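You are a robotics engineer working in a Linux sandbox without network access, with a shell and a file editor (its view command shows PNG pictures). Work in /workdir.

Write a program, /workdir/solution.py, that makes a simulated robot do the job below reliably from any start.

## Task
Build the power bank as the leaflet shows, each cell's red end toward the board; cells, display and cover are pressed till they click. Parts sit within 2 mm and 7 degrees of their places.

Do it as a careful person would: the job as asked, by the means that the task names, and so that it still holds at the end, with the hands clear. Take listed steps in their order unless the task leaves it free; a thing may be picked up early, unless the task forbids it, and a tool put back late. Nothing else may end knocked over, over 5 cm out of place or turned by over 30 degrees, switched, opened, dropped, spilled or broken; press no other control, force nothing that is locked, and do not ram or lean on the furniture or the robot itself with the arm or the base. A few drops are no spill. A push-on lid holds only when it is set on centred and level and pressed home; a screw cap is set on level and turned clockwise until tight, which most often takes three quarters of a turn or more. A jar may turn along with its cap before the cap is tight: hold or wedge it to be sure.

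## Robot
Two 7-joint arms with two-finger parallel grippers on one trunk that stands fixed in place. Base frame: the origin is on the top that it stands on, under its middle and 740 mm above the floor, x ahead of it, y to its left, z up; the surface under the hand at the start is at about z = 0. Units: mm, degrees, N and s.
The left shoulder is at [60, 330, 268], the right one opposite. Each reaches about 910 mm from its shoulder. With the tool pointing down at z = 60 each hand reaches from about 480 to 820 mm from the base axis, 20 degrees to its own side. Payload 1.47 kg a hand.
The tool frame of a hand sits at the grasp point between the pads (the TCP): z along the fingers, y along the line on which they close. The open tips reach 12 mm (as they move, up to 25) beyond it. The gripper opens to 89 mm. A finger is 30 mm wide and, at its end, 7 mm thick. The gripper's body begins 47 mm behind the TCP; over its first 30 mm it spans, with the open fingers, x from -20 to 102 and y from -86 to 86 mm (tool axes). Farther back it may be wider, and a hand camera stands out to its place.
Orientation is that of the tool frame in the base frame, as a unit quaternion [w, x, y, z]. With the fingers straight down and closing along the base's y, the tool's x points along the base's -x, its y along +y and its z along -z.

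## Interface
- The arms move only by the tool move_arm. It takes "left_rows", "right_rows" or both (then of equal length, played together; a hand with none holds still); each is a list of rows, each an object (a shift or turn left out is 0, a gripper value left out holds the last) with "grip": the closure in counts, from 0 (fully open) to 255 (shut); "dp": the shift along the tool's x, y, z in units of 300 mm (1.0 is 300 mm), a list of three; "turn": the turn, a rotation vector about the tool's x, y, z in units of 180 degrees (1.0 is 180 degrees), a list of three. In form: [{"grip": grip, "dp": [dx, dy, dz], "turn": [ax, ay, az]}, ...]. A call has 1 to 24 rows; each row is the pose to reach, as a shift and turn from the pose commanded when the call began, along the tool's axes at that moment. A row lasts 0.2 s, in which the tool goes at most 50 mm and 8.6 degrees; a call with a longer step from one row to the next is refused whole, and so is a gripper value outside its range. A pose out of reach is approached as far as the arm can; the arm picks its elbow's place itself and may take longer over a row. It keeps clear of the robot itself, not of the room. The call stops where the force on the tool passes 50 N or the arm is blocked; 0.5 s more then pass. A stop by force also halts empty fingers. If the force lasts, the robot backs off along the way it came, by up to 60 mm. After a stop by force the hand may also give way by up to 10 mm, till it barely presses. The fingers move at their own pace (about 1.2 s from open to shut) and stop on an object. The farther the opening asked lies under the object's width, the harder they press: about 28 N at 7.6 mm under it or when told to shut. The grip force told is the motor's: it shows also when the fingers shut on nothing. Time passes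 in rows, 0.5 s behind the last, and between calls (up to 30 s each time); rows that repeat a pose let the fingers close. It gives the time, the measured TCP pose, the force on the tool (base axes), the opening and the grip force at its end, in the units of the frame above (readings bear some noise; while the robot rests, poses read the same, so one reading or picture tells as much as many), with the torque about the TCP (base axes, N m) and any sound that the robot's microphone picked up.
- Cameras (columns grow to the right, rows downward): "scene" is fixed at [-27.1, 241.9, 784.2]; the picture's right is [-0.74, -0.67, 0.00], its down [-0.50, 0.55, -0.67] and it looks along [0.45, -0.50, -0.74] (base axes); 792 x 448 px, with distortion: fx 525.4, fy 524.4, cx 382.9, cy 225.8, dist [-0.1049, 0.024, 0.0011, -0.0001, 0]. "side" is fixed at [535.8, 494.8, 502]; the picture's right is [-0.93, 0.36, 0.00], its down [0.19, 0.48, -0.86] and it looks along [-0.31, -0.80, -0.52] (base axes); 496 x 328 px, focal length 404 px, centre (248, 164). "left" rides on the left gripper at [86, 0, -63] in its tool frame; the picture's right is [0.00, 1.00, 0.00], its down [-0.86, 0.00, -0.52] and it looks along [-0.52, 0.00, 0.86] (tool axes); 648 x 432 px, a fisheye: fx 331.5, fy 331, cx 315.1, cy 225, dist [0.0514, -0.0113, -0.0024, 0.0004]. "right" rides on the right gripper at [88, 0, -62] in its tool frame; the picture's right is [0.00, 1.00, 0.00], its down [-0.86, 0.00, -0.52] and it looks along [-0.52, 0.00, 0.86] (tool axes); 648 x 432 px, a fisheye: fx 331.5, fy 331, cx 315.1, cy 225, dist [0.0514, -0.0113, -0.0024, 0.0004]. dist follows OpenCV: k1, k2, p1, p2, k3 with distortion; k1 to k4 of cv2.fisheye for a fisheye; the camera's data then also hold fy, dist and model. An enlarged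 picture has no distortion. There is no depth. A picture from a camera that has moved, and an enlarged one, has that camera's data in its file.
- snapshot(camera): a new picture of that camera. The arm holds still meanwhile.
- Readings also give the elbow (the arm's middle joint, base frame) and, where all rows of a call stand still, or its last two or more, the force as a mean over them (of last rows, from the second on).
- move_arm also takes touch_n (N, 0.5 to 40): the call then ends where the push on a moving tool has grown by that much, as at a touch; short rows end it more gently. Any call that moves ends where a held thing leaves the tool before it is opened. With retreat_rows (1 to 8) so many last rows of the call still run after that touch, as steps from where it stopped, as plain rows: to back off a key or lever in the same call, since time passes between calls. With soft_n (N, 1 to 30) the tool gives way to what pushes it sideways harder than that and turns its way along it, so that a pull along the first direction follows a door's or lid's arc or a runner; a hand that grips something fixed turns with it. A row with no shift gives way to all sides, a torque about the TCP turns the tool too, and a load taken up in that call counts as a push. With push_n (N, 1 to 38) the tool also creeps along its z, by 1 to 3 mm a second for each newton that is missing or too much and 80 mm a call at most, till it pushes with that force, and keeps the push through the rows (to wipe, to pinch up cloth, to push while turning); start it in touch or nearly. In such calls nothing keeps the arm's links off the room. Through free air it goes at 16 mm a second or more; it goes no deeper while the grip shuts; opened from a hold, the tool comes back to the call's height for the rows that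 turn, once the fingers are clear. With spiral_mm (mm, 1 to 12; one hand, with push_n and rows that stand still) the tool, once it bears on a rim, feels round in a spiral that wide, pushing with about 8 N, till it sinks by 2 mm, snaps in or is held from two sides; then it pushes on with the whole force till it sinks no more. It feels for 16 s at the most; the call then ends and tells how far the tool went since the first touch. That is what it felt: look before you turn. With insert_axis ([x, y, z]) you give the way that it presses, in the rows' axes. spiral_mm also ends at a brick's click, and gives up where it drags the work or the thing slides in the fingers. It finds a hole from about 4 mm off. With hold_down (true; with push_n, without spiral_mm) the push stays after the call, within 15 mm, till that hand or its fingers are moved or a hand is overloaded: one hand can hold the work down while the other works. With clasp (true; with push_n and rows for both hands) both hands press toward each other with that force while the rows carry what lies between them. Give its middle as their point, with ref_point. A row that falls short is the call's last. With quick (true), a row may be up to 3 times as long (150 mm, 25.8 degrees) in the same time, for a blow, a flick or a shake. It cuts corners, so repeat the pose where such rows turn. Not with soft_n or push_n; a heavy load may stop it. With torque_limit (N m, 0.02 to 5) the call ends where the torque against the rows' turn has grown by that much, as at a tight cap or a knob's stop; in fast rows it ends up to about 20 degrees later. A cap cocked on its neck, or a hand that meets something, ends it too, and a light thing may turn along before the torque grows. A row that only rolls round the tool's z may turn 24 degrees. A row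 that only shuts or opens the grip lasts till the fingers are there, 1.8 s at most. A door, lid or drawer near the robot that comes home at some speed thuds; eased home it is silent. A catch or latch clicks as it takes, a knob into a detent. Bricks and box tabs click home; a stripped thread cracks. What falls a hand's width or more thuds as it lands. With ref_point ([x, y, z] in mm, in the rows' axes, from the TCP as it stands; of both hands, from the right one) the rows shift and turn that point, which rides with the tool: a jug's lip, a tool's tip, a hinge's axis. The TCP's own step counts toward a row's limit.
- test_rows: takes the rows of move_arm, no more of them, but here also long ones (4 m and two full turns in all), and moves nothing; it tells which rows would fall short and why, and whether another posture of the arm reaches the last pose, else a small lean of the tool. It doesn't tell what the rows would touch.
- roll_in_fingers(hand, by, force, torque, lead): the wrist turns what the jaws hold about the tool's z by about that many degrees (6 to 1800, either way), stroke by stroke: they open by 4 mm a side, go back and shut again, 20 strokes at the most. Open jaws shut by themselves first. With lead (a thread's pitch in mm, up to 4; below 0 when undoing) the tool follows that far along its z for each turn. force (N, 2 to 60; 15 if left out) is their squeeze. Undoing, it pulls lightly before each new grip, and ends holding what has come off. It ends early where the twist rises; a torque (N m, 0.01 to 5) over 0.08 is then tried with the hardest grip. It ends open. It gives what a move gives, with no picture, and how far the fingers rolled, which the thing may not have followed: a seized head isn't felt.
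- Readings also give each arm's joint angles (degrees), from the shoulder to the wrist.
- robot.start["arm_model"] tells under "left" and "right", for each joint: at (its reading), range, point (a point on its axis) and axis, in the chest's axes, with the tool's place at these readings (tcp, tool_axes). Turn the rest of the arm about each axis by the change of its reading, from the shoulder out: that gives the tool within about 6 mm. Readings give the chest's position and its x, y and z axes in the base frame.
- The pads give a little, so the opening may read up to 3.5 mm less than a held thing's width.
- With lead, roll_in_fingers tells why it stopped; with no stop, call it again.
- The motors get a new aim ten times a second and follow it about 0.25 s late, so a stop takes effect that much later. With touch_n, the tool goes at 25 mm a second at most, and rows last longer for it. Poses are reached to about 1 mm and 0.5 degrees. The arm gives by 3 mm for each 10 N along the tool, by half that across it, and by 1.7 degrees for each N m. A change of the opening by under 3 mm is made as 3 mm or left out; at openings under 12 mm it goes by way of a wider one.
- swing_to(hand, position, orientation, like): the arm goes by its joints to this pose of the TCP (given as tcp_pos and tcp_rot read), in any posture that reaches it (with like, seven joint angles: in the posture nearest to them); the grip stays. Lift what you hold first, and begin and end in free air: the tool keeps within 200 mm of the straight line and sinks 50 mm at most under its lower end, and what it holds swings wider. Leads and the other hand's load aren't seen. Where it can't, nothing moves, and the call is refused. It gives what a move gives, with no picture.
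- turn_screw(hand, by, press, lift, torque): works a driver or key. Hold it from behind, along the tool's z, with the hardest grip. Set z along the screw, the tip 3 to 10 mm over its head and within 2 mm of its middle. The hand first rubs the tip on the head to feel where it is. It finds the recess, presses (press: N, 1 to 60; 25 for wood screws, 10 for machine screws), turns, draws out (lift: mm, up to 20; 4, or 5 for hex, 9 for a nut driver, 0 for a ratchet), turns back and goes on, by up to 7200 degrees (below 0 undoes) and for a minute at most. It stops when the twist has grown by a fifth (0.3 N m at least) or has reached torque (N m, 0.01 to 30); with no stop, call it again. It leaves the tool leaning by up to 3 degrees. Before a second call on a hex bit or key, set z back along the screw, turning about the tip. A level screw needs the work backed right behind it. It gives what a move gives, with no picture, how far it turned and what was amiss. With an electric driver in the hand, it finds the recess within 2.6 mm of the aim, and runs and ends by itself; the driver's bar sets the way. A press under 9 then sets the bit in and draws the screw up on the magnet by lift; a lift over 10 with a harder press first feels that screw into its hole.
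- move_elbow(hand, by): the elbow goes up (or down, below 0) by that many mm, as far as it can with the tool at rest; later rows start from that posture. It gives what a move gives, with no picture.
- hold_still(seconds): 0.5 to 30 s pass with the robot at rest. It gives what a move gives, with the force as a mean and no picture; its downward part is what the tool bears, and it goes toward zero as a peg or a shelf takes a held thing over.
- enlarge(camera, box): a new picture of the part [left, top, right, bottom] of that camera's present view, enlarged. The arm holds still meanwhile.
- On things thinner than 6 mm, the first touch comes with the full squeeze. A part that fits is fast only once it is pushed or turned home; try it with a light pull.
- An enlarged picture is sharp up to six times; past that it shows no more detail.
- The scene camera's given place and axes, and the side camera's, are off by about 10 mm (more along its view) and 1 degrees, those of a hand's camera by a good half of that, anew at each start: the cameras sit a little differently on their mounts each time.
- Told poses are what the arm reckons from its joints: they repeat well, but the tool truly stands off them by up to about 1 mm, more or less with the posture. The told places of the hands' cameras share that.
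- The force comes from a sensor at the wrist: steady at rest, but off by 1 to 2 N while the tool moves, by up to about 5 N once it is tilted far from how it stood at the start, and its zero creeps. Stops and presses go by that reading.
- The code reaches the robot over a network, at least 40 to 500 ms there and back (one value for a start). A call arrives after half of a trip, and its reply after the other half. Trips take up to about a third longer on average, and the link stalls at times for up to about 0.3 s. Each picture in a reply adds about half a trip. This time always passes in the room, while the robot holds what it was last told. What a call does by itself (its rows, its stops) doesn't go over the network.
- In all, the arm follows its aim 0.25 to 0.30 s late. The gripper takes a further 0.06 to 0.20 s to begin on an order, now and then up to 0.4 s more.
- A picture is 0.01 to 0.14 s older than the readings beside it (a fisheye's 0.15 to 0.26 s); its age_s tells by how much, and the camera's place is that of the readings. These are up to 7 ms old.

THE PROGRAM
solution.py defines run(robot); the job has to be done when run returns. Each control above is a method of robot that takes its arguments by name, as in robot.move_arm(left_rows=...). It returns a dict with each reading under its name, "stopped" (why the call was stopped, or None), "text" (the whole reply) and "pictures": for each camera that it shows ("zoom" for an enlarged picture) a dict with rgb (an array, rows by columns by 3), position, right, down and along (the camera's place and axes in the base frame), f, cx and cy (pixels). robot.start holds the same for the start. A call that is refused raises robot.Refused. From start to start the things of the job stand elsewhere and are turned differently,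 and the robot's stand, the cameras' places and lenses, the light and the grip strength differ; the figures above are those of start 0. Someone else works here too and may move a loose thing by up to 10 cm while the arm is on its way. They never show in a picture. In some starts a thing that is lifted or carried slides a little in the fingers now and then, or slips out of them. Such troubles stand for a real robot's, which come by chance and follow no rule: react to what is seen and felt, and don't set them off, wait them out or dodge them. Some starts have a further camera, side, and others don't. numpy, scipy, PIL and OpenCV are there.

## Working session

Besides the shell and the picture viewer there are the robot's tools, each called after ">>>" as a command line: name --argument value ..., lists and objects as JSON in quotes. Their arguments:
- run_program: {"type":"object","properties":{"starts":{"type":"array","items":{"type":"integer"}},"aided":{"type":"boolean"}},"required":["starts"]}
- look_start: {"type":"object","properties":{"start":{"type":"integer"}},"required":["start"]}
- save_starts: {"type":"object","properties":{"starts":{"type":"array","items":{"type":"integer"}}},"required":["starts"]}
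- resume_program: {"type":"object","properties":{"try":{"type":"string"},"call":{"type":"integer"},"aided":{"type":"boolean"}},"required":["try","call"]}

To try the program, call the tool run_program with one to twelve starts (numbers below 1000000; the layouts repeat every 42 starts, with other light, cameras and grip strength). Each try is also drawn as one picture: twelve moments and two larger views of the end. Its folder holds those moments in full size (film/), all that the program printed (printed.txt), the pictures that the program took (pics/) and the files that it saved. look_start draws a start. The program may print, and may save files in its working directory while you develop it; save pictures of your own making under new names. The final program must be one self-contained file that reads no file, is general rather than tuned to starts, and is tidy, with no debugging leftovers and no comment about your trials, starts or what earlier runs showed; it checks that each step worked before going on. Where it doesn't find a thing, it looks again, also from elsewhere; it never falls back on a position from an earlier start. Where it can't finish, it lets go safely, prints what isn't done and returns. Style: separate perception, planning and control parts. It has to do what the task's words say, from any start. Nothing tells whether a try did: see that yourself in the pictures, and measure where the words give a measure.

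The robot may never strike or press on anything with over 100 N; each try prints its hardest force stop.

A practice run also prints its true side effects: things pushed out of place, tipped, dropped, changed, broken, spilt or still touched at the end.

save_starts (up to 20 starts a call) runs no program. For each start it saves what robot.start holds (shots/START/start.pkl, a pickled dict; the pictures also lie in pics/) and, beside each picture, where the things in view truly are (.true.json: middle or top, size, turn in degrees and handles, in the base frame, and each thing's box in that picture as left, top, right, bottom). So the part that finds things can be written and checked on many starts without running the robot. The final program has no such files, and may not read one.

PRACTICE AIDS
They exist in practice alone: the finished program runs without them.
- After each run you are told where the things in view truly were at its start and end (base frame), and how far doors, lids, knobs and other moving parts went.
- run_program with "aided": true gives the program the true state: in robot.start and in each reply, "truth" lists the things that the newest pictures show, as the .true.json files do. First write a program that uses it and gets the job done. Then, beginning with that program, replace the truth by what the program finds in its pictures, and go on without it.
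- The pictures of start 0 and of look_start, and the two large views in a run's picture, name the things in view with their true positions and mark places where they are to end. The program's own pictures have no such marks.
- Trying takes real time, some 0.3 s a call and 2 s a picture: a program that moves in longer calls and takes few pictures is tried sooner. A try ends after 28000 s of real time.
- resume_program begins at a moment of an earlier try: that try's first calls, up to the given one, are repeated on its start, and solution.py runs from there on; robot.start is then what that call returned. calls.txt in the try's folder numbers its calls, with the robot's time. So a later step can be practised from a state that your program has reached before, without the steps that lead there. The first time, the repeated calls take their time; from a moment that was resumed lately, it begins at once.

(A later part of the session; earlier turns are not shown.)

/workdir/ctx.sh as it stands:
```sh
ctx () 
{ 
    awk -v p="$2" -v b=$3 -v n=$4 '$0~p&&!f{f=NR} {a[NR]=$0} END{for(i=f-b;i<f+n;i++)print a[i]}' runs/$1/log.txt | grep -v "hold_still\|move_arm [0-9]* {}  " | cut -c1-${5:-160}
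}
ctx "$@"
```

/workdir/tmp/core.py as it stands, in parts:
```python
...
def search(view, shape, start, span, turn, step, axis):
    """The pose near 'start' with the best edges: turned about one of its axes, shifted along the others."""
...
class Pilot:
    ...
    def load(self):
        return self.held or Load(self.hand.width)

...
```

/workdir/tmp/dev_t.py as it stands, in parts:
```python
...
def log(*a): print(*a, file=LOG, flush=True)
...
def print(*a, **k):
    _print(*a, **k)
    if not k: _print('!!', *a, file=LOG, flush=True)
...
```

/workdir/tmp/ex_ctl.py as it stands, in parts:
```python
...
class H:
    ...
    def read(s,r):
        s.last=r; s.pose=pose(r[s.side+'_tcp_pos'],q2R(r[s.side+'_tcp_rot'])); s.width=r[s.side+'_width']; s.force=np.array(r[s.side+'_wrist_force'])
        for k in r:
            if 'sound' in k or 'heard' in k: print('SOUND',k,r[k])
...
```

>>> run_program --starts '[126,127,128,129,130,131,132,133]'

```text
start 126: the program ran to its end; ended at 809 s after 505 calls; force stops 0; side effects: none; picture: runs/063_start126/film.png
truly, at the start (base frame, mm): power bank case middle [273.0, -187.0, 10.0], turned 33.0 degrees; charger board middle [332.0, 69.0, 14.0], turned -74.0 degrees; purple cell middle [475.0, -428.0, 9.0], turned -163.0 degrees; purple cell middle [198.0, -352.0, 9.0], turned 13.0 degrees; purple cell middle [362.0, -451.0, 9.0], turned -157.0 degrees; purple cell middle [506.0, -304.0, 9.0], turned -94.0 degrees; charge display middle [404.0, 89.0, 14.0], turned -74.0 degrees; power bank cover middle [407.0, -145.0, 10.0], turned -95.0 degrees; cell mat middle [399.0, -323.0, 4.0], turned -90.0 degrees; black work mat middle [358.0, -141.0, 2.0], turned -95.0 degrees; small parts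 mat middle [365.0, 78.0, 5.0], turned -74.0 degrees; power bank leaflet middle [631.0, -164.0, 133.0], turned -89.0 degrees; scrap tray middle [399.0, 213.0, 11.0], turned -90.0 degrees
truly, at the end (base frame, mm): power bank case middle [277.0, -186.0, 9.0], turned 33.0 degrees; charger board middle [217.0, -224.0, 14.0], turned 33.0 degrees; purple cell middle [325.0, -168.0, 14.0], turned 33.0 degrees; purple cell middle [265.0, -207.0, 14.0], turned 33.0 degrees; purple cell middle [313.0, -150.0, 14.0], turned 33.0 degrees; purple cell middle [253.0, -188.0, 14.0], turned 33.0 degrees; charge display middle [220.0, -222.0, 19.0], turned 32.0 degrees; power bank cover middle [277.0, -186.0, 20.0], turned 33.0 degrees; black work mat middle [359.0, -140.0, 2.0], turned -95.0 degrees; small parts mat middle [365.0, 78.0, 5.0], turned -74.0 degrees; power bank leaflet middle [631.0, -164.0, 133.0], turned -89.0 degrees; scrap tray middle [399.0, 213.0, 11.0], turned -90.0 degrees; cell mat middle [401.0, -323.0, 4.0], turned -90.0 degrees; phone cover middle [369.0, 398.0, 29.0], turned -90.0 degrees; blue battery middle [429.0, 590.0, 14.0], turned -90.0 degrees; green parts mat middle [389.0, 590.0, 5.0], turned -90.0 degrees
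board: the board lies askew
display: there is no way to the seat of the display
display: there is no way to the seat of the display
display: the fingers shut at 15 mm, not on the display
display: the display slipped out of the fingers
cell: the fingers met something on the way to the cell
cell: the fingers met something on the way to the cell
cell: the fingers met something on the way to the cell
cell: the cell did not click
The power bank is built.
calls 505 pictures 126 cpu 124

start 127: the program ran to its end; ended at 475 s after 323 calls; force stops 0; side effects: none; picture: runs/063_start127/film.png
truly, at the start (base frame, mm): power bank case middle [268.0, -78.0, 9.0], turned -24.0 degrees; charger board middle [294.0, 80.0, 14.0], turned -114.0 degrees; purple cell middle [187.0, -334.0, 9.0], turned -56.0 degrees; purple cell middle [472.0, -270.0, 11.0], turned 36.0 degrees; purple cell middle [470.0, -376.0, 11.0], turned -97.0 degrees; purple cell middle [313.0, -168.0, 12.0], turned 180.0 degrees; charge display middle [361.0, 50.0, 14.0], turned -114.0 degrees; power bank cover middle [323.0, -219.0, 9.0], turned 0.0 degrees; cell mat middle [399.0, -323.0, 4.0], turned -90.0 degrees; power bank leaflet middle [643.0, -185.0, 133.0], turned -88.0 degrees; black work mat middle [397.0, -127.0, 2.0], turned -91.0 degrees; small parts mat middle [325.0, 66.0, 5.0], turned -114.0 degrees; scrap tray middle [399.0, 213.0, 11.0], turned -90.0 degrees
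truly, at the end (base frame, mm): power bank case middle [269.0, -76.0, 9.0], turned -24.0 degrees; charger board middle [204.0, -46.0, 11.0], turned -24.0 degrees; purple cell middle [319.0, -86.0, 14.0], turned -24.0 degrees; purple cell middle [255.0, -57.0, 13.0], turned -24.0 degrees; purple cell middle [310.0, -106.0, 14.0], turned -25.0 degrees; purple cell middle [245.0, -77.0, 12.0], turned -24.0 degrees; charge display middle [208.0, -48.0, 16.0], turned -25.0 degrees; power bank cover middle [269.0, -76.0, 19.0], turned -24.0 degrees; black work mat middle [398.0, -127.0, 2.0], turned -91.0 degrees; small parts mat middle [325.0, 66.0, 5.0], turned -114.0 degrees; scrap tray middle [399.0, 213.0, 11.0], turned -90.0 degrees; cell mat middle [399.0, -323.0, 4.0], turned -90.0 degrees; power bank leaflet middle [643.0, -185.0, 133.0], turned -88.0 degrees; phone cover middle [369.0, 398.0, 29.0], turned -90.0 degrees; blue battery middle [429.0, 590.0, 14.0], turned -90.0 degrees; green parts mat middle [389.0, 590.0, 5.0], turned -90.0 degrees
cell: the cell is not seen where it was
The power bank is built.
calls 323 pictures 81 cpu 71

start 128: the program ran to its end; ended at 455 s after 281 calls; force stops 0; side effects: none; picture: runs/063_start128/film.png
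truly, at the start (base frame, mm): power bank case middle [321.0, -113.0, 9.0], turned 161.0 degrees; charger board middle [291.0, 56.0, 14.0], turned -107.0 degrees; purple cell middle [411.0, -276.0, 9.0], turned 163.0 degrees; purple cell middle [386.0, -414.0, 11.0], turned -98.0 degrees; purple cell middle [215.0, -235.0, 9.0], turned -117.0 degrees; purple cell middle [220.0, -339.0, 9.0], turned 163.0 degrees; charge display middle [361.0, 34.0, 14.0], turned -107.0 degrees; power bank cover middle [473.0, -152.0, 10.0], turned -88.0 degrees; cell mat middle [421.0, -345.0, 4.0], turned -87.0 degrees; power bank leaflet middle [653.0, -140.0, 133.0], turned -90.0 degrees; black work mat middle [423.0, -154.0, 2.0], turned -88.0 degrees; small parts mat middle [323.0, 46.0, 5.0], turned -107.0 degrees; scrap tray middle [399.0, 213.0, 11.0], turned -90.0 degrees
truly, at the end (base frame, mm): power bank case middle [324.0, -112.0, 9.0], turned 160.0 degrees; charger board middle [391.0, -136.0, 15.0], turned 160.0 degrees; purple cell middle [340.0, -129.0, 14.0], turned 160.0 degrees; purple cell middle [273.0, -105.0, 12.0], turned 160.0 degrees; purple cell middle [347.0, -108.0, 14.0], turned 161.0 degrees; purple cell middle [280.0, -84.0, 12.0], turned 160.0 degrees; charge display middle [386.0, -135.0, 21.0], turned 160.0 degrees; power bank cover middle [323.0, -112.0, 19.0], turned 160.0 degrees; small parts mat middle [323.0, 46.0, 5.0], turned -107.0 degrees; black work mat middle [423.0, -154.0, 2.0], turned -88.0 degrees; scrap tray middle [399.0, 213.0, 11.0], turned -90.0 degrees; power bank leaflet middle [653.0, -140.0, 133.0], turned -90.0 degrees; cell mat middle [421.0, -345.0, 4.0], turned -87.0 degrees; phone cover middle [369.0, 398.0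, 29.0], turned -90.0 degrees; blue battery middle [429.0, 590.0, 14.0], turned -90.0 degrees; green parts mat middle [389.0, 590.0, 5.0], turned -90.0 degrees
The power bank is built.
calls 281 pictures 76 cpu 54

start 129: the program ran to its end; ended at 433 s after 278 calls; force stops 0; side effects: none; picture: runs/063_start129/film.png
truly, at the start (base frame, mm): power bank case middle [362.0, -138.0, 10.0], turned -90.0 degrees; charger board middle [345.0, 89.0, 14.0], turned -121.0 degrees; purple cell middle [489.0, -234.0, 12.0], turned -96.0 degrees; purple cell middle [443.0, -112.0, 12.0], turned 118.0 degrees; purple cell middle [296.0, -420.0, 9.0], turned 179.0 degrees; purple cell middle [454.0, -369.0, 12.0], turned 113.0 degrees; charge display middle [409.0, 52.0, 14.0], turned -121.0 degrees; power bank cover middle [208.0, -214.0, 7.0], turned 33.0 degrees; cell mat middle [399.0, -323.0, 4.0], turned -90.0 degrees; power bank leaflet middle [615.0, -128.0, 133.0], turned -90.0 degrees; small parts mat middle [375.0, 72.0, 5.0], turned -121.0 degrees; black work mat middle [404.0, -138.0, 2.0], turned -90.0 degrees; scrap tray middle [399.0, 213.0, 11.0], turned -90.0 degrees
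truly, at the end (base frame, mm): power bank case middle [364.0, -135.0, 9.0], turned -90.0 degrees; charger board middle [365.0, -64.0, 14.0], turned -91.0 degrees; purple cell middle [375.0, -114.0, 14.0], turned -91.0 degrees; purple cell middle [353.0, -114.0, 14.0], turned -90.0 degrees; purple cell middle [375.0, -185.0, 14.0], turned -91.0 degrees; purple cell middle [353.0, -185.0, 14.0], turned -90.0 degrees; charge display middle [365.0, -68.0, 19.0], turned -90.0 degrees; power bank cover middle [364.0, -135.0, 20.0], turned -90.0 degrees; black work mat middle [404.0, -138.0, 2.0], turned -90.0 degrees; small parts mat middle [375.0, 72.0, 5.0], turned -121.0 degrees; power bank leaflet middle [615.0, -128.0, 133.0], turned -90.0 degrees; scrap tray middle [399.0, 213.0, 11.0], turned -90.0 degrees; cell mat middle [399.0, -323.0, 4.0], turned -90.0 degrees; phone cover middle [369.0, 398.0, 29.0], turned -90.0 degrees; blue battery middle [429.0, 590.0, 14.0], turned -90.0 degrees; green parts mat middle [389.0, 590.0, 5.0], turned -90.0 degrees
The power bank is built.
calls 278 pictures 74 cpu 57

start 130: the program ran to its end; ended at 388 s after 285 calls; force stops 0; side effects: none; picture: runs/063_start130/film.png
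truly, at the start (base frame, mm): power bank case middle [313.0, -127.0, 10.0], turned -94.0 degrees; charger board middle [349.0, 44.0, 14.0], turned -87.0 degrees; purple cell middle [323.0, -261.0, 9.0], turned 172.0 degrees; purple cell middle [191.0, -84.0, 9.0], turned 13.0 degrees; purple cell middle [203.0, -156.0, 9.0], turned 85.0 degrees; purple cell middle [457.0, -117.0, 9.0], turned -101.0 degrees; charge display middle [423.0, 48.0, 14.0], turned -87.0 degrees; power bank cover middle [405.0, -132.0, 10.0], turned -94.0 degrees; power bank leaflet middle [595.0, -139.0, 133.0], turned -93.0 degrees; small parts mat middle [383.0, 46.0, 5.0], turned -87.0 degrees; black work mat middle [355.0, -129.0, 2.0], turned -94.0 degrees; scrap tray middle [349.0, 213.0, 11.0], turned -90.0 degrees; cell mat middle [349.0, -323.0, 4.0], turned -90.0 degrees; orange phone leaflet middle [583.0, 398.0, 133.0], turned -90.0 degrees
truly, at the end (base frame, mm): power bank case middle [316.0, -126.0, 9.0], turned -94.0 degrees; charger board middle [321.0, -54.0, 14.0], turned -94.0 degrees; purple cell middle [302.0, -175.0, 14.0], turned -94.0 degrees; purple cell middle [324.0, -176.0, 14.0], turned -95.0 degrees; purple cell middle [307.0, -104.0, 14.0], turned -94.0 degrees; purple cell middle [329.0, -105.0, 14.0], turned -95.0 degrees; charge display middle [320.0, -59.0, 19.0], turned -94.0 degrees; power bank cover middle [316.0, -126.0, 20.0], turned -94.0 degrees; black work mat middle [356.0, -129.0, 2.0], turned -94.0 degrees; small parts mat middle [383.0, 46.0, 5.0], turned -87.0 degrees; power bank leaflet middle [595.0, -139.0, 133.0], turned -93.0 degrees; scrap tray middle [349.0, 213.0, 11.0], turned -90.0 degrees; cell mat middle [349.0, -323.0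, 4.0], turned -90.0 degrees; phone cover middle [319.0, 398.0, 29.0], turned -90.0 degrees; orange phone leaflet middle [583.0, 398.0, 133.0], turned -90.0 degrees; green parts mat middle [339.0, 590.0, 5.0], turned -90.0 degrees
cell: the cell slipped out of the fingers
The power bank is built.
calls 285 pictures 77 cpu 56

start 131: the program ran to its end; ended at 571 s after 308 calls; force stops 0; side effects: none; picture: runs/063_start131/film.png
truly, at the start (base frame, mm): power bank case middle [436.0, -197.0, 10.0], turned -19.0 degrees; charger board middle [387.0, 81.0, 14.0], turned -99.0 degrees; purple cell middle [470.0, -44.0, 12.0], turned 156.0 degrees; purple cell middle [149.0, -394.0, 9.0], turned -45.0 degrees; purple cell middle [236.0, -289.0, 9.0], turned -68.0 degrees; purple cell middle [437.0, -393.0, 11.0], turned 52.0 degrees; charge display middle [460.0, 69.0, 14.0], turned -99.0 degrees; power bank cover middle [229.0, -149.0, 7.0], turned -96.0 degrees; cell mat middle [433.0, -334.0, 4.0], turned -99.0 degrees; small parts mat middle [420.0, 76.0, 5.0], turned -99.0 degrees; black work mat middle [417.0, -133.0, 2.0], turned -88.0 degrees; scrap tray middle [399.0, 213.0, 11.0], turned -90.0 degrees; power bank leaflet middle [652.0, -143.0, 133.0], turned -90.0 degrees
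truly, at the end (base frame, mm): power bank case middle [438.0, -196.0, 9.0], turned -19.0 degrees; charger board middle [371.0, -173.0, 14.0], turned -19.0 degrees; purple cell middle [415.0, -200.0, 14.0], turned -19.0 degrees; purple cell middle [489.0, -202.0, 14.0], turned -19.0 degrees; purple cell middle [482.0, -223.0, 14.0], turned -19.0 degrees; purple cell middle [422.0, -179.0, 14.0], turned -19.0 degrees; charge display middle [375.0, -174.0, 19.0], turned -19.0 degrees; power bank cover middle [438.0, -196.0, 20.0], turned -20.0 degrees; black work mat middle [418.0, -133.0, 2.0], turned -88.0 degrees; small parts mat middle [420.0, 76.0, 5.0], turned -99.0 degrees; scrap tray middle [399.0, 213.0, 11.0], turned -90.0 degrees; power bank leaflet middle [652.0, -143.0, 133.0], turned -90.0 degrees; cell mat middle [433.0, -334.0, 4.0], turned -99.0 degrees; phone cover middle [369.0, 398.0, 29.0], turned -90.0 degrees; blue battery middle [429.0, 590.0, 14.0], turned -90.0 degrees; green parts mat middle [389.0, 590.0, 5.0], turned -90.0 degrees
cell: the cell slipped out of the fingers
The power bank is built.
calls 308 pictures 80 cpu 84

start 132: the program ran to its end; ended at 447 s after 289 calls; force stops 0; side effects: none; picture: runs/063_start132/film.png
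truly, at the start (base frame, mm): power bank case middle [268.0, -147.0, 8.0], turned 1.0 degrees; charger board middle [296.0, 87.0, 14.0], turned -98.0 degrees; purple cell middle [234.0, -251.0, 9.0], turned -149.0 degrees; purple cell middle [382.0, -443.0, 9.0], turned 32.0 degrees; purple cell middle [552.0, -369.0, 9.0], turned -24.0 degrees; purple cell middle [238.0, -54.0, 9.0], turned -177.0 degrees; charge display middle [369.0, 77.0, 14.0], turned -98.0 degrees; power bank cover middle [408.0, -132.0, 10.0], turned -81.0 degrees; power bank leaflet middle [631.0, -62.0, 133.0], turned -86.0 degrees; cell mat middle [399.0, -323.0, 4.0], turned -90.0 degrees; black work mat middle [413.0, -152.0, 2.0], turned -90.0 degrees; small parts mat middle [330.0, 82.0, 5.0], turned -98.0 degrees; scrap tray middle [399.0, 213.0, 11.0], turned -90.0 degrees
truly, at the end (base frame, mm): power bank case middle [268.0, -148.0, 8.0], turned 2.0 degrees; charger board middle [197.0, -150.0, 11.0], turned 2.0 degrees; purple cell middle [248.0, -159.0, 12.0], turned 1.0 degrees; purple cell middle [319.0, -157.0, 14.0], turned 2.0 degrees; purple cell middle [318.0, -135.0, 14.0], turned 2.0 degrees; purple cell middle [247.0, -137.0, 12.0], turned 3.0 degrees; charge display middle [201.0, -150.0, 16.0], turned 1.0 degrees; power bank cover middle [268.0, -148.0, 18.0], turned 2.0 degrees; black work mat middle [414.0, -152.0, 2.0], turned -90.0 degrees; small parts mat middle [330.0, 82.0, 5.0], turned -98.0 degrees; power bank leaflet middle [631.0, -62.0, 133.0], turned -86.0 degrees; scrap tray middle [399.0, 213.0, 11.0], turned -90.0 degrees; cell mat middle [399.0, -323.0, 4.0], turned -90.0 degrees; phone cover middle [369.0, 398.0, 29.0], turned -90.0 degrees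; blue battery middle [429.0, 590.0, 14.0], turned -90.0 degrees; green parts mat middle [389.0, 590.0, 5.0], turned -90.0 degrees
cell: the cell lies askew
cell: the robot refused a move: it found no way there; nothing moved
The power bank is built.
calls 289 pictures 71 cpu 66

start 133: the program ran to its end; ended at 396 s after 287 calls; force stops 0; side effects: none; picture: runs/063_start133/film.png
truly, at the start (base frame, mm): power bank case middle [325.0, -150.0, 10.0], turned -89.0 degrees; charger board middle [249.0, 72.0, 14.0], turned -116.0 degrees; purple cell middle [233.0, -421.0, 9.0], turned -168.0 degrees; purple cell middle [109.0, -225.0, 9.0], turned 32.0 degrees; purple cell middle [430.0, -270.0, 12.0], turned -50.0 degrees; purple cell middle [197.0, -90.0, 9.0], turned 156.0 degrees; charge display middle [316.0, 40.0, 14.0], turned -116.0 degrees; power bank cover middle [417.0, -148.0, 10.0], turned -89.0 degrees; cell mat middle [349.0, -323.0, 4.0], turned -90.0 degrees; power bank leaflet middle [578.0, -109.0, 133.0], turned -90.0 degrees; black work mat middle [367.0, -149.0, 2.0], turned -89.0 degrees; small parts mat middle [280.0, 58.0, 5.0], turned -116.0 degrees; scrap tray middle [349.0, 213.0, 11.0], turned -90.0 degrees
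truly, at the end (base frame, mm): power bank case middle [327.0, -147.0, 9.0], turned -89.0 degrees; charger board middle [326.0, -76.0, 14.0], turned -89.0 degrees; purple cell middle [339.0, -197.0, 14.0], turned -89.0 degrees; purple cell middle [317.0, -197.0, 14.0], turned -89.0 degrees; purple cell middle [338.0, -126.0, 14.0], turned -89.0 degrees; purple cell middle [316.0, -126.0, 14.0], turned -89.0 degrees; charge display middle [326.0, -80.0, 19.0], turned -88.0 degrees; power bank cover middle [327.0, -147.0, 20.0], turned -89.0 degrees; black work mat middle [368.0, -149.0, 2.0], turned -89.0 degrees; small parts mat middle [280.0, 58.0, 5.0], turned -116.0 degrees; power bank leaflet middle [578.0, -109.0, 133.0], turned -90.0 degrees; scrap tray middle [349.0, 213.0, 11.0], turned -90.0 degrees; cell mat middle [349.0, -323.0, 4.0], turned -90.0 degrees; phone cover middle [319.0, 398.0, 29.0], turned -90.0 degrees; orange phone leaflet middle [583.0, 398.0, 133.0], turned -90.0 degrees; blue battery middle [379.0, 590.0, 14.0], turned -90.0 degrees
cell: the fingers met something on the way to the cell
The power bank is built.
calls 287 pictures 78 cpu 52
```

```bash
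cd /workdir && grep -v "hold_still" runs/063_start126/log.txt | grep -v "move_arm [0-9]* {}  " | awk '/lies askew/{c++} {a[NR]=$0} c==1&&!s{s=NR} END{for(i=s-14;i<s+150;i++)print a[i]}' | grep -v "refit_held [a-z]* span [025] \|refit case\|review\|grip 0 \|snapshot" | cut -c1-150
```

```text
  fit p30 refit board span 3 q 0.73 n 244 (214.3 -227.4 10.9 | -3.4 -0.5 33.2) d [-0.2 -0.6  3.1 -1.9  1.6 -0.4]
  fit p30 refit board span 12 q 0.75 n 244 (214.5 -227.0 9.9 | -1.5 -2.0 33.7) d [ 0.2 -0.3  2.1 -0.   0.   0.1]
  fit p30 refit board span 12 q 0.73 n 244 (214.3 -227.4 10.9 | -3.4 -0.5 33.2) d [-0.2 -0.6  3.1 -1.9  1.6 -0.4]
  fit p30 refit board span 8 q 0.40 n 236 (201.3 -235.8 9.9 | 1.5 2.0 -146.3) d [-0.   0.3  2.6  0.   0.   0. ]
  fit p30 refit board span 8 q 0.40 n 236 (201.7 -235.6 9.3 | 2.6 5.7 -146.4) d [-0.5  0.4  2.   1.1  3.6 -0.1]
  fit p30 fit_lying board span 4 q 0.81 n 244 (212.4 -228.1 16.1 | -3.1 5.0 33.0) d [ -2.9   1.6   9.6 -15.8   7.   -1.3]
  fit p30 fit_lying board span 4 q 0.83 n 290 (212.7 -227.5 7.6 | 2.8 15.0 35.3) d [-2.1  0.6  1.1  3.8 -0.9  2. ]
  fit p30 fit_lying board span 4 q 0.81 n 244 (213.0 -228.9 16.0 | -4.5 4.6 32.7) d [-2.7 -2.2  8.5 11.4  6.7  0.2]
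  fit p30 fit_lying board span 4 q 0.77 n 244 (214.5 -227.2 10.3 | -3.0 -1.3 33.4) d [-0.8 -0.2  4.  -1.5 18.8 -0.1]
  fit p30 fit_lying board span 4 q 0.76 n 244 (211.9 -227.3 15.8 | 3.5 5.1 35.1) d [-3.1  1.7  8.8 -7.9  0.4  2. ]
  fit p30 fit_lying board span 4 q 0.55 n 290 (215.5 -226.2 9.7 | -1.1 10.5 33.5) d [  1.8  -0.3   2.7   1.8 -12.5   1. ]
  fit p30 fit_lying board span 4 q 0.84 n 211 (213.4 -229.6 16.3 | -11.4 4.2 30.6) d [-2.6 -3.2  7.1  6.2 -0.2 -2.6]
  fit p30 fit_lying board span 4 q 0.92 n 236 (215.9 -226.3 12.7 | -3.8 -19.7 34.3) d [ 1.8 -0.8  6.6 -0.5 -6.7 -0.1]
rests_on board [  2.3  -0.5   2.8  -2.1 -17.6  -0.1] False
!! board: the board lies askew
  fit p32 refit board span 3 q 0.68 n 211 (214.1 -229.6 17.7 | 0.0 0.0 33.9) d [-3.9 -1.7  7.   0.   0.  -0.4]
  fit p32 refit board span 3 q 0.93 n 203 (216.5 -225.4 10.5 | -1.6 -21.5 34.2) d [ 0.4  0.4 -0.3  2.1 -1.8 -0.2]
rests_on board [  2.6  -0.1   1.5  -0.  -19.2   0.1] False
> fetch board
> plan board(216.7 -225.0 8.6 | -1.6 -21.5 34.2)
< plan 0.2s None
> shift board(216.7 -225.0 8.6 | -1.6 -21.5 34.2)
> plan board(216.7 -225.0 8.6 | -1.6 -21.5 34.2)
< plan 0.9s cost 47 open 47.0 swing False (210.0 -228.5 38.7 | 178.4 18.5 33.1)
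  #104 move_arm 1 {} grip 120 [ 220.9 -205.8  110.8] w 46.7 F [ 0.2 -0.1  0.3]    
  fit p33 refit board span 3 q 0.97 n 178 (216.8 -225.7 9.2 | -0.0 -0.0 32.8) d [-0.3 -0.6  0.7 -0.  -0.  -1.4]
> plan board(215.6 -226.5 7.8 | -0.0 -0.0 32.8)
< plan 0.4s cost 34 open 47.0 swing False (216.1 -226.1 37.8 | 180.0 10.0 32.8)
  #112 move_arm 9 {'touch_n': 4.0}  [ 216.1 -226.4   38.1] w 46.7 F [ 0.2 -0.1  0.4]   [ 24 -26  13 176  10  40  -6] 
  #113 move_arm 1 {} grip 178 [ 216.5 -225.7   38.6] w 35.5 F [ 0.9 -0.2  2.1]    
> lay_down
  #118 move_arm 18 {'touch_n': 4.0}  [ 242.7 -108.3   30.7] w 35.5 F [ 0.5 -0.4  0.6]  stopped in row 18 (right hand): the force on the tool change [ 
  #119 move_arm 1 {} grip 139 [ 241.9 -108.6   30.5] w 40.6 F [ 0.5 -0.3  0.4]    
  fit p36 refit board span 3 q 0.79 n 236 (239.9 -110.8 -0.4 | -0.1 -0.2 33.1) d [-1.5 -0.2 -0.9 -0.  -0.  -1.2]
  fit p36 refit board span 3 q 0.77 n 236 (240.2 -110.6 -0.5 | 0.2 -2.6 33.0) d [-1.1 -0.2 -0.9  0.3 -2.3 -1.3]
< lay_down 2.4s 
< shift 4.3s 
> plan board(239.9 -110.8 -0.4 | -0.1 -0.2 33.1)
< plan 0.7s cost 12 open 47.0 swing False (237.8 -112.1 30.0 | 179.9 19.8 33.0)
  #123 move_arm 1 {} grip 120 [ 251.1 -103.    74.8] w 46.7 F [ 0.6 -0.3  0.1]    
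  fit p37 refit board span 3 q 0.81 n 236 (239.9 -110.8 -0.3 | -0.1 -0.2 33.1) d [ 0.  -0.   0.1 -0.   0.  -0. ]
  fit p37 refit board span 3 q 0.81 n 236 (239.9 -110.8 -0.3 | -0.1 -0.2 33.1) d [ 0.  -0.   0.1 -0.   0.   0. ]
> plan board(239.9 -110.8 -0.3 | -0.1 -0.2 33.1)
< plan 0.3s cost 12 open 47.0 swing False (237.9 -112.1 30.2 | 179.9 19.8 33.0)
  #128 move_arm 9 {'touch_n': 4.0}  [ 237.9 -112.2   30.9] w 46.7 F [ 0.4 -0.4  0.3]   [ 26   3  21 150   5  46  10] 
  #129 move_arm 1 {} grip 178 [ 238.  -112.1   31.1] w 35.5 F [ 0.2 -0.2  0.6]    
< fetch 6.5s 
> place board
  #140 move_arm 3 {'touch_n': 4.0}  [ 212.5 -227.6   40.7] w 35.5 F [ 0.3 -0.5  0.2]    
  #141 move_arm 1 {} grip 139 [ 212.5 -227.7   40.6] w 40.0 F [ 0.3 -0.3  0.1]    
  fit p43 refit board span 3 q 0.85 n 178 (217.0 -225.7 9.5 | -0.6 -1.8 31.6) d [ 3.3 -0.3  1.5 -0.   0.  -1.1]
  fit p43 refit board span 3 q 0.85 n 178 (217.0 -225.7 9.5 | -0.8 -1.6 31.7) d [ 3.3 -0.3  1.5 -0.2  0.2 -1. ]
rests_on board [ 1.7 -0.2  0.2 -0.   0.  -1.1] True
< place 1.9s 
rests_on board [ 1.7 -0.2  0.2 -0.   0.  -1.1] True
> press_home board(215.7 -226.5 8.2 | -0.6 -1.8 31.6)
< press_home 0.0s 
> fetch display
> plan display(405.5 87.8 11.1 | 0.0 0.0 -74.3)
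< plan 0.6s cost 6 open 35.0 swing False (405.7 87.1 41.2 | -180.0 10.0 -74.3)
  #146 move_arm 1 {} grip 155 [ 225.  -219.5   83. ] w 34.9 F [ 0.1 -0.2  0.3]    
  fit p44 refit display span 3 q 1.00 n 212 (404.6 88.6 10.3 | 0.0 0.0 -74.3) d [-1.  -0.7 -0.9  0.   0.   0. ]
> plan display(404.6 88.6 10.3 | 0.0 0.0 -74.3)
< plan 0.3s cost 6 open 35.0 swing False (404.8 87.9 40.3 | -180.0 10.0 -74.3)
  #152 move_arm 9 {'touch_n': 4.0}  [404.8  88.2  40.1] w 34.9 F [ 0.1 -0.2  0.5]   [ 31  28  18 117   1  31 120] 
  #153 move_arm 1 {} grip 212 [404.7  88.2  40.1] w 24.0 F [ 0.2 -0.2  0.4]    
< fetch 1.2s 
> place display
> lay_down
  fit p45 refit_held display span 10 q 0.60 n 212 (404.1 90.9 30.7 | 0.5 2.5 -74.3) d [-2.2  0.2 -1.7  0.2  2.6 -0. ]
  #158 move_arm 18 {'touch_n': 4.0}  [360.3 -11.7  30.5] w 24.0 F [ 0.1 -0.1  0.9]  stopped in row 18 (right hand): the force on the tool change [ 26 
  #159 move_arm 1 {} grip 173 [360.3 -11.7  30.4] w 28.2 F [ 0.4 -0.2  0.4]    
  fit p46 refit display span 3 q 0.97 n 212 (360.6 -12.0 -0.1 | -0.2 0.3 -74.3) d [1.8 0.3 1.  0.  0.  0.2]
< lay_down 3.0s 
!! display: there is no way to the seat of the display
> fetch display
> plan display(360.6 -12.0 -0.1 | -0.2 0.3 -74.3)
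< plan 1.1s cost 6 open 35.0 swing False (361.0 -12.9 30.0 | 179.8 10.3 -74.3)
  #167 move_arm 1 {} grip 155 [ 278.7 -201.7  112.1] w 34.9 F [ 0.4 -0.1  0.3]    
  fit p48 refit display span 3 q 0.99 n 212 (360.6 -12.2 -0.1 | -0.2 0.3 -74.3) d [ 0.1 -0.1  0.1  0.   0.  -0. ]
> plan display(360.6 -12.2 -0.1 | -0.2 0.3 -74.3)
< plan 0.3s cost 6 open 35.0 swing False (360.9 -13.0 30.0 | 179.8 10.3 -74.4)
  #172 move_arm 9 {'touch_n': 4.0}  [361.2 -12.9  30.4] w 34.9 F [0.1 0.1 0.4]   [ 24  14  20 140  11  23 107] 
  #173 move_arm 1 {} grip 212 [361.4 -12.9  30.6] w 24.0 F [ 0.3 -0.2  0.8]    
< fetch 1.6s 
> place display
> lay_down
  #178 move_arm 18 {'touch_n': 4.0}  [360.6 -11.6  32. ] w 24.0 F [ 0.1 -0.4  0.7]  stopped in row 18 (right hand): the force on the tool change [ 25 
  #179 move_arm 1 {} grip 173 [360.7 -11.5  31.9] w 29.1 F [ 0.3 -0.2  0.5]    
  fit p50 refit display span 3 q 0.96 n 212 (360.8 -11.0 0.1 | 0.3 0.1 -74.3) d [ 0.8  0.7 -0.5 -0.   0.   0.3]
< lay_down 2.1s 
!! display: there is no way to the seat of the display
> fetch display
> plan display(360.8 -11.0 0.1 | 0.3 0.1 -74.3)
< plan 0.9s cost 12 open 35.0 swing False (361.2 -12.9 31.6 | -179.7 20.1 -74.3)
  #187 move_arm 1 {} grip 155 [ 271.  -201.5  111.9] w 34.9 F [0.4 0.1 0.3]    
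  fit p52 refit display span 3 q 0.85 n 212 (360.5 -11.0 -0.3 | 0.3 0.1 -74.4) d [-0.1 -0.3 -0.4 -0.   0.  -0. ]
  fit p52 refit display span 3 q 0.83 n 212 (360.5 -11.0 -0.3 | 0.2 0.0 -74.3) d [-0.1 -0.3 -0.4 -0.1 -0.   0. ]
> plan display(360.5 -11.0 -0.3 | 0.3 0.1 -74.4)
< plan 0.3s cost 12 open 35.0 swing False (360.9 -12.9 31.2 | -179.7 20.1 -74.3)
  #192 move_arm 9 {'touch_n': 4.0}  [360.6 -12.9  31.5] w 34.9 F [0.3 0.1 0.5]   [ 28  13  15 141  42  22  78] 
  #193 move_arm 1 {} grip 212 [360.6 -12.8  31.5] w 14.7 F [ 0.5 -0.1  0.4]    
  #194 move_arm 1 {} grip 155 [360.6 -12.8  31.5] w 34.9 F [ 0.3 -0.1  0.3]    
!! display: the fingers shut at 15 mm, not on the display
  fit p53 refit display span 3 q 0.00 n 212 (360.7 -11.7 -0.3 | 0.3 0.1 -74.4) d [ 0.7  0.  -0.   0.   0.   0. ]
  fit p53 refit display span 3 q 0.00 n 212 (360.7 -11.7 -0.3 | 0.3 0.1 -74.4) d [ 0.7  0.  -0.   0.   0.   0. ]
  fit p53 refit display span 12 q 0.00 n 212 (359.1 -13.4 -0.3 | 0.3 0.1 -74.4) d [ 2. -2. -0.  0.  0.  0.]
  fit p53 refit display span 12 q 0.00 n 212 (359.1 -13.4 -0.3 | 0.3 0.1 -74.4) d [ 2. -2. -0.  0.  0.  0.]
  fit p53 refit display span 8 q 0.00 n 212 (377.1 -3.5 -0.2 | -0.3 -0.1 105.6) d [2.7 0.  0.  0.  0.  0. ]
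  fit p53 refit display span 8 q 0.00 n 212 (377.1 -3.5 -0.2 | -0.3 -0.1 105.6) d [2.7 0.  0.  0.  0.  0. ]
> sweep
  fit p56 examine display span 8 q 0.93 n 212 (273.7 -3.1 -0.5 | 0.0 0.0 -77.7) d [-7.6 -3.4 -7.5  0.   0.  -7.7]
  fit p56 examine display span 8 q 0.93 n 212 (274.0 -3.2 -0.3 | 0.3 0.2 -77.9) d [-7.4 -3.2 -7.3  0.3  0.2 -7.9]
< sweep 0.5s leaflet 0.81 (633.9 -164.4 0.0 | 0.0 0.0 -90.3)
> fetch display
> plan display(273.7 -3.1 -0.5 | 0.0 0.0 -77.7)
< plan 1.1s cost 12 open 35.0 swing False (274.2 -5.0 31.0 | -180.0 20.0 -77.7)
  #203 move_arm 1 {} grip 155 [367.7 -23.  111.8] w 34.6 F [ 0.5 -0.1  0.2]    
  fit p57 refit display span 3 q 0.90 n 212 (273.3 -3.3 -0.1 | 0.0 0.0 -77.6) d [ 0.  -0.5  0.4  0.   0.   0. ]
  fit p57 refit display span 3 q 0.89 n 212 (273.3 -3.2 -0.1 | 0.1 0.1 -77.7) d [-0.  -0.5  0.4  0.1  0.1 -0.1]
```

```bash
cd /workdir && head -20 tmp/corner9.py; grep "fit p4[2-4] refit case" runs/063_start126/log.txt | tail -1; grep "calibrated" runs/063_start126/log.txt; ls shots | tr '\n' ' '
```

```text
import sys; sys.path.insert(0,'tmp')
from corner6 import *
for x,y,a in ((555.6,-402.6,79.8),(575,-420,60),(590,-440,10),(560,-385,-20),(600,-430,100),(400,-489,2)):
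    c=Thing(CELL,flat_pose(x,y,9.2,a)); t=time.time(); places=free_places(P,c,others,Ground())
    pl=plan_transfer(P,here,c,all_grips(c,P.hub,np.inf),others,lambda load:set_down_poses(load,places,1.2),False)
    print(x,y,a,pl and describe(c,pl.grip),'%.0fs'%(time.time()-t)); t=time.time()
    for s,tl in itertools.islice(shoves(P,c,others),4):
        r=P.first_possible(here,[Move(raised(q,20),Load(0),(c,*others),True) for q in tl])
        print('    shove',s.round(),len(tl),r and (apply(inverse(c.pose)@tl[r[1]],(0,0,tip_reach(0))),course_of(tl[r[1]])[3:]),'%.0fs'%(time.time()-t),flush=True)
        if r: break
  fit p42 refit case span 3 q 0.96 n 477 (274.6 -188.6 3.5 | -1.5 -2.3 32.7) d [ 0.  -0.2  0.5 -1.2 -2.   0.2]
calibrated 8 [2.65, -4.34, -1.66, 0.15, -0.56, -0.18] (274.3 -187.4 2.9 | 0.0 -0.3 33.3)
0 1 10 11 12 13 14 15 16 17 18 19 2 20 21 22 23 24 25 26 27 28 29 3 30 31 4 5 6 7 8 9 
```

```bash
cd /workdir && grep -v "hold_still" runs/063_start126/log.txt | grep -v "move_arm [0-9]* {}  " | awk '/met something/{c++} {a[NR]=$0} c==1&&!s{s=NR} END{for(i=s-8;i<s+48;i++)print a[i]}' | grep -v "refit_held [a-z]* span [025] \|refit case\|review\|grip 0 \|snapshot" | cut -c1-150;  bash ctx.sh 063_start133 "met something" 6 1;  bash ctx.sh 063_start132 "refused" 8 1
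```

```text
> fetch cell
> plan cell(507.2 -303.3 9.2 | -0.0 0.0 -93.8)
< plan 4.0s cost 8 open 29.4 swing False (504.3 -303.1 29.5 | -172.0 0.0 -93.8)
  #304 move_arm 1 {} grip 171 [ 260.8 -208.5   66.8] w 28.8 F [0.2 0.4 0.5]    
  fit p85 refit cell span 3 q 0.96 n 171 (506.9 -304.6 9.1 | 0.0 -0.0 -93.8) d [ 1.4 -0.2 -0.1 -0.  -0.  -0. ]
> plan cell(506.9 -304.6 9.1 | 0.0 -0.0 -93.8)
< plan 0.3s cost 8 open 29.4 swing False (504.1 -304.4 29.3 | -172.0 -0.0 -93.8)
  #310 move_arm 9 {'touch_n': 4.0}  [ 502.9 -304.7   35.2] w 28.8 F [0.8 0.6 0.7]  stopped in row 9 (right hand): the force on the tool changed [-15  
!! cell: the fingers met something on the way to the cell
  fit p86 refit cell span 3 q 0.99 n 171 (506.7 -304.8 9.0 | 0.0 -0.0 -93.9) d [ 0.1 -0.2 -0.1  0.  -0.  -0. ]
> fetch cell
> plan cell(506.7 -304.8 9.0 | 0.0 -0.0 -93.9)
< plan 0.3s cost 11 open 29.4 swing False (503.3 -312.6 29.2 | -172.0 -0.0 -93.9)
  #316 move_arm 1 {} grip 171 [ 503.2 -318.3  111.7] w 28.8 F [0.2 0.2 0.6]    
  fit p87 refit cell span 3 q 1.00 n 171 (506.8 -304.6 9.0 | 0.0 -0.0 -93.9) d [-0.2  0.   0.  -0.  -0.  -0. ]
> plan cell(506.8 -304.6 9.0 | 0.0 -0.0 -93.9)
< plan 0.4s cost 11 open 29.4 swing False (503.4 -312.4 29.2 | -172.0 -0.0 -93.9)
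  #321 move_arm 9 {'touch_n': 4.0}  [ 503.3 -312.    34.8] w 28.8 F [0.4 0.1 1. ]  stopped in row 9 (right hand): the force on the tool changed [-14  
!! cell: the fingers met something on the way to the cell
  fit p88 refit cell span 3 q 0.72 n 171 (506.8 -304.9 9.2 | 0.0 -0.0 -93.8) d [ 0.3  0.   0.2  0.  -0.   0. ]
  fit p88 refit cell span 3 q 0.72 n 171 (507.0 -305.4 10.1 | -0.0 -1.1 -93.4) d [ 0.8  0.3  1.1 -0.  -1.1  0.4]
  fit p88 refit cell span 12 q 0.72 n 171 (506.8 -304.9 9.2 | 0.0 -0.0 -93.8) d [ 0.3  0.   0.2  0.  -0.   0. ]
  fit p88 refit cell span 12 q 0.72 n 171 (507.0 -305.4 10.1 | -0.0 -1.1 -93.4) d [ 0.8  0.3  1.1 -0.  -1.1  0.4]
  fit p88 fit_lying cell span 4 q 0.72 n 171 (507.1 -305.4 10.1 | -0.2 -1.2 -93.4) d [-2.5 -1.5 -5.9 -0.2 -9.1  0.4]
  fit p88 fit_lying cell span 4 q 0.72 n 171 (507.1 -305.4 10.1 | -0.2 -1.2 -93.4) d [-4.  -1.5 -5.  -0.1  6.7  0.4]
> fetch cell
> plan cell(506.8 -304.9 9.2 | 0.0 -0.0 -93.8)
< plan 0.2s cost 11 open 29.4 swing False (504.5 -296.8 29.4 | -172.0 -0.0 -93.8)
  #327 move_arm 1 {} grip 171 [ 512.  -317.9  111.7] w 29.1 F [0.2 0.1 0.4]    
  fit p89 refit cell span 3 q 0.94 n 171 (506.8 -304.8 9.1 | 0.0 -0.0 -93.8) d [-0.2 -0.  -0.1  0.  -0.  -0. ]
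  fit p89 refit cell span 3 q 0.93 n 171 (506.7 -304.9 9.5 | 0.0 -0.6 -93.9) d [ 0.  -0.1  0.3 -0.  -0.6 -0.1]
> plan cell(506.8 -304.8 9.1 | 0.0 -0.0 -93.8)
< plan 0.4s cost 11 open 29.4 swing False (504.5 -296.6 29.3 | -172.0 -0.0 -93.8)
  #332 move_arm 9 {'touch_n': 4.0}  [ 503.6 -297.    35.3] w 29.1 F [0.9 0.3 0.7]  stopped in row 9 (right hand): the force on the tool changed [-12  
!! cell: the fingers met something on the way to the cell
  fit p90 refit cell span 3 q 0.85 n 171 (507.5 -304.1 8.4 | -0.0 -0.0 -93.8) d [-0.7  0.6 -0.7 -0.  -0.   0. ]
  fit p90 refit cell span 3 q 0.85 n 171 (507.4 -304.1 8.5 | 0.0 -0.2 -93.9) d [-0.7  0.6 -0.6 -0.  -0.1 -0. ]
> fetch cell
> plan cell(507.5 -304.1 8.4 | -0.0 -0.0 -93.8)
< plan 2.0s cost 19 open 29.4 swing False (504.1 -304.7 31.6 | -171.9 9.9 -92.4)
  #338 move_arm 1 {} grip 171 [ 496.1 -313.8  111.9] w 28.8 F [0.5 0.2 0.5]    
  fit p91 refit cell span 3 q 1.00 n 207 (506.7 -304.7 9.0 | -0.0 -0.0 -93.8) d [ 0.7 -0.8  0.7  0.  -0.  -0. ]
> plan cell(506.7 -304.7 9.0 | -0.0 -0.0 -93.8)
< plan 0.3s cost 14 open 29.4 swing False (502.7 -320.5 29.3 | -172.0 -0.0 -93.8)
  #343 move_arm 9 {'touch_n': 4.0}  [ 502.5 -320.7   30.4] w 29.1 F [-0.2  0.8  3. ]   [-10  13  10 141 -10  18 102] 
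  #344 move_arm 1 {} grip 228 [ 502.9 -320.8   30.4] w 18.2 F [0.3 0.4 3.7]    
< fetch 2.5s 
  fit p61 refit cell span 3 q 0.80 n 171 (233.1 -420.8 9.0 | 0.0 -0.0 -167.5) d [ 0.3 -0.3 -0.1  0.  -0.   0. ]
  fit p61 refit cell span 3 q 0.80 n 171 (233.0 -420.8 9.4 | -0.0 -0.6 -167.5) d [ 0.5 -0.3  0.3 -0.  -0.6  0. ]
> plan cell(233.1 -420.8 9.0 | 0.0 -0.0 -167.5)
< plan 0.4s cost 6 open 29.4 swing False (233.9 -420.6 31.0 | -180.0 -10.0 -167.5)
  #215 move_arm 10 {'touch_n': 4.0}  [ 236.5 -420.1   44.9] w 28.9 F [ 0.2 -0.2  0.7]  stopped in row 6 (right hand): the force on the tool changed [-37 -28  19
!! cell: the fingers met something on the way to the cell
  #199 move_arm 9 {'touch_n': 4.0}  [ 390.8 -438.2   31.2] w 28.9 F [0.2 0.4 0.2]   [ 31   7 -45 148  -4  33 -42] 
  #200 move_arm 1 {} grip 228 [ 390.8 -438.1   31.2] w 17.9 F [0.1 0.4 0.4]    
< fetch 4.2s 
> place cell
  #202 swing_to 0 {}  [ 391.4 -438.2   83.2] w 17.9 F [ 0.1  0.3 -0.5]   [  89   15 -103  147   11   44  -54] [  91.   14. -105.  147.    9.   44.  -53.]
!! cell: the robot refused a move: it found no way there; nothing moved
```

```bash
cd /workdir && cat runs/04[6-9]*/printed.txt runs/05[0-6]*/printed.txt runs/06[023]*/printed.txt | grep ":" | sed 's/[0-9]\+ mm/N mm/' | sort | uniq -c | sort -rn | head -40; grep -c "met something" runs/0[2-6]*/printed.txt | grep -v ":0"; ls -d runs/04[6-9]* runs/05[0-6]* runs/06[023]* | wc -l; grep -n -A4 "^def near" src/*.py; cat tmp/corner6.py | head -30
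```

```text
     18 cell: the fingers met something on the way to the cell
     16 cell: the cell slipped out of the fingers
      8 cell: there is no clear way
      7 cell: the cell lies askew
      7 board: the board lies askew
      5 cell: the fingers shut at N mm, not on the cell
      5 cell: the cell is not seen where it was
      5 board: the views of the case disagree
      4 display: there is no way to the seat of the display
      4 cover: the cover slipped out of the fingers
      4 cell: there is no way to take the cell
      3 display: the display slipped out of the fingers
      3 cell: the cell was out of reach of a grip and was shoved
      3 cell: the cell did not click
      2 cell: there is no way to the seat of the cell
      1 display: the fingers shut at N mm, not on the display
      1 cover: the cover is not seen where it was
      1 cover: stopped in row 1 (right hand): the held thing left the tool; the commanded pose is now the measured one
      1 cell: the robot refused a move: it found no way there; nothing moved
      1 cell: the cell does not sit in the fingers as it should
      1 board: the board slipped out of the fingers
      1 [ 374.3 -116.2   53.9] [-0.2 -0.1  0.9] 0 stopped in row 6 (right hand): the force on the tool changed by as much as was asked; the commanded pose now lies on the row's line, as far along as the tool got
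      1 [ 360.  -113.6   47.4] [ 0.5 -0.1  1.9] 1 stopped in row 12 (right hand): the force on the tool changed by as much as was asked; the commanded pose now lies on the row's line, as far along as the tool got
      1 Traceback (most recent call last):
      1 Not built in: cell, cover
      1 Not built in: cell, cell, cell, cover
      1 Not built in: board, display, cell, cell, cell, cell, cover
      1 <run_path>.Trouble: there is no way to press the cell
runs/024_start4/printed.txt:1
runs/033_start0/printed.txt:2
runs/037_start46/printed.txt:3
runs/045_start57/printed.txt:1
runs/049_start84/printed.txt:11
runs/056_start84/printed.txt:3
runs/059_start71/printed.txt:1
runs/063_start126/printed.txt:3
runs/063_start133/printed.txt:1
56
src/a_head.py:85:def near(a, b, limit):
src/a_head.py-86-    """Whether two poses differ by less than so many mm and so many degrees."""
src/a_head.py-87-    return distance(a, b) < limit and angle_between(a, b) < limit
src/a_head.py-88-
src/a_head.py-89-
import sys; sys.path.insert(0,'.'); sys.path.insert(0,'tmp')
from full import *
import pickle,time,collections
np.set_printoptions(precision=1,suppress=True,linewidth=200)
st=pickle.load(open('shots/17/start.pkl','rb'))
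arm,left=Arm(st,'right'),Arm(st,'left')
P=Planner(arm,Room(arm.shoulder,left.shoulder)); P.room.leaflet=Thing(LEAFLET,flat_pose(601,-141.5,0,-91.4))
here=Beginning(P.hub_postures[0],P.hub)
others=(Thing(CASE,flat_pose(326,-134,3,81)),Thing(COVER,flat_pose(421,-252,3,-76)))
def describe(th,g):
    d=inverse(th.pose)@g.tool; return 'hold%d cost %.0f open %.1f off %s lean %s head %.0f'%(CELL.holds.index(g.hold),g.cost,g.opening,apply(d,(0,0,tip_reach(g.hold.width))),course_of(g.tool)[4:],course_of(g.tool)[3])
if __name__=='__main__':
    th=Thing(CELL,flat_pose(*map(float,sys.argv[1:3]),9.2,float(sys.argv[3])))
    G=all_grips(th,P.hub,np.inf); print(len(G))
    m=np.concatenate([P.hand_margins(np.array([g.tool]),Load(g.opening),others)[0].min(axis=1) for g in G]); print('hand clear',(m>=0).sum())
    C=list(clear_grips(P,G,others)); print('reachable',len(C))
    for g,sw in C[:400:max(1,len(C)//14)]:
        res=[]
        for b in P.beginnings(here,sw)[1:]:
            mv=pick_moves(th,g,others,False); k=0
            while k<3 and P.rehearse(b.angles,b.tool,mv[:k+1]) is not None: k+=1
            res.append(k)
        print(describe(th,g),sw*1,res)
```

```bash
cd /workdir && python3 - <<'EOF'
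import json,glob
d=json.load(open(sorted(glob.glob('shots/0/pics/*scene.true.json'))[0]))
for t in (d if isinstance(d,list) else d.get('things',d)):
    print({k:v for k,v in t.items() if k in('name','middle','size','turn','turn_deg')}) if isinstance(t,dict) else print(t)
EOF
ls runs/063_start126/pics | sed -n '170,176p'; sed -n '1,110p' src/e_find.py | grep -n -A32 "^class Ground"
```

```text
{'name': 'power bank case', 'size': [178.0, 47.0, 13.0]}
{'name': 'charger board', 'size': [25.0, 36.0, 7.0]}
{'name': 'purple cell', 'size': [65.0, 18.0, 18.0]}
{'name': 'purple cell', 'size': [65.0, 18.0, 18.0]}
{'name': 'purple cell', 'size': [65.0, 18.0, 18.0]}
{'name': 'purple cell', 'size': [65.0, 18.0, 18.0]}
{'name': 'charge display', 'size': [12.0, 24.0, 8.0]}
{'name': 'power bank cover', 'size': [178.0, 47.0, 13.0]}
{'name': 'cell mat', 'size': [90.0, 190.0, 8.0]}
{'name': 'black work mat', 'size': [210.0, 180.0, 3.0]}
{'name': 'small parts mat', 'size': [80.0, 150.0, 10.0]}
{'name': 'power bank leaflet', 'size': [420.0, 193.0, 265.0]}
{'name': 'scrap tray', 'size': [100.0, 130.0, 22.0]}
327_zoom.png
331_zoom.json
331_zoom.png
332_zoom.json
332_zoom.png
338_zoom.json
338_zoom.png
83:class Ground:
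84-    """Where the wide pictures have shown the bare bench, and where the dark mat."""
85-
86-    def __init__(self):
87-        self.plain = np.zeros((2, *TintMap.GRID.shape[:2]), bool)
88-
89-    def add(self, tint_map):
90-        self.plain |= [tint_map.layer('light', 0) > 0.7, tint_map.layer('dark', 0) > 0.45]
91-
92-    def evenness(self, points):
93-        """The share of these points that lie on one of the two."""
94-        cells = np.round((points[:, :2] - TintMap.GRID[0, 0]) / TintMap.STEP).astype(int)
95-        return self.plain[:, cells[:, 0], cells[:, 1]].mean(axis=1).max() if len(points) else 1.0
96-
97-
98-def apart(points, things):
99-    """Which points lie neither over nor under any of the things."""
100-    gaps = [thing.gap(np.c_[points[:, :2], np.full(len(points), thing.middle[2])]) for thing in things]
101-    return np.min([np.full(len(points), np.inf), *gaps], axis=0) > 2
102-
103-
104-def on_top(view, shape, guess, things):
105-    """A guess brought nearer along the line of sight, until it lies on the solid things and not within them."""
106-    solid, half = [thing for thing in things if thing.shape is not CASE], shape.middle[2] - shape.low[2]
107-    for place in (guess, *(grounded(view, shape, guess, height) for height in range(8, 25, 2))):
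108-        if all(thing.gap(apply(place, shape.middle)) > half - 2 for thing in solid):
109-            return place
110-    return guess
```

```bash
cd /workdir && python3 - <<'EOF'
import glob,cv2,numpy as np
def pic(run,n):
    fs=sorted(glob.glob(f'runs/{run}/pics/*_zoom.png')); f=max((x for x in fs if int(x.split('/')[-1][:3])<=n),key=lambda x:x); print(f)
    return cv2.resize(cv2.imread(f),(360,360))
import re
def first(run):
    L=open(f'runs/{run}/log.txt').read().split('\n'); i=[k for k,l in enumerate(L) if 'met something' in l][0]; print(L[i-1][:120]); return int(re.search(r'#(\d+)',L[i-1]).group(1))
ims=[pic(r,first(r)) for r in ('063_start126','063_start133','056_start84','037_start46')]
cv2.imwrite('tmp/a.png',np.hstack(ims))
EOF
```

```text
  #310 move_arm 9 {'touch_n': 4.0}  [ 502.9 -304.7   35.2] w 28.8 F [0.8 0.6 0.7]  stopped in row 9 (right hand): the fo
runs/063_start126/pics/309_zoom.png
  #215 move_arm 10 {'touch_n': 4.0}  [ 236.5 -420.1   44.9] w 28.9 F [ 0.2 -0.2  0.7]  stopped in row 6 (right hand): th
runs/063_start133/pics/211_zoom.png
  #234 move_arm 10 {'touch_n': 4.0}  [ 502.6 -304.3   34.8] w 28.9 F [-0.1  0.4  0.3]  stopped in row 10 (right hand): t
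runs/056_start84/pics/225_zoom.png
  #168 move_arm 9 {'touch_n': 4.0}  [337.2 -31.   42.1] w 16.7 F [ 0.7 -0.2  2. ]  stopped in row 8 (right hand): the fo
runs/037_start46/pics/168_zoom.png
```

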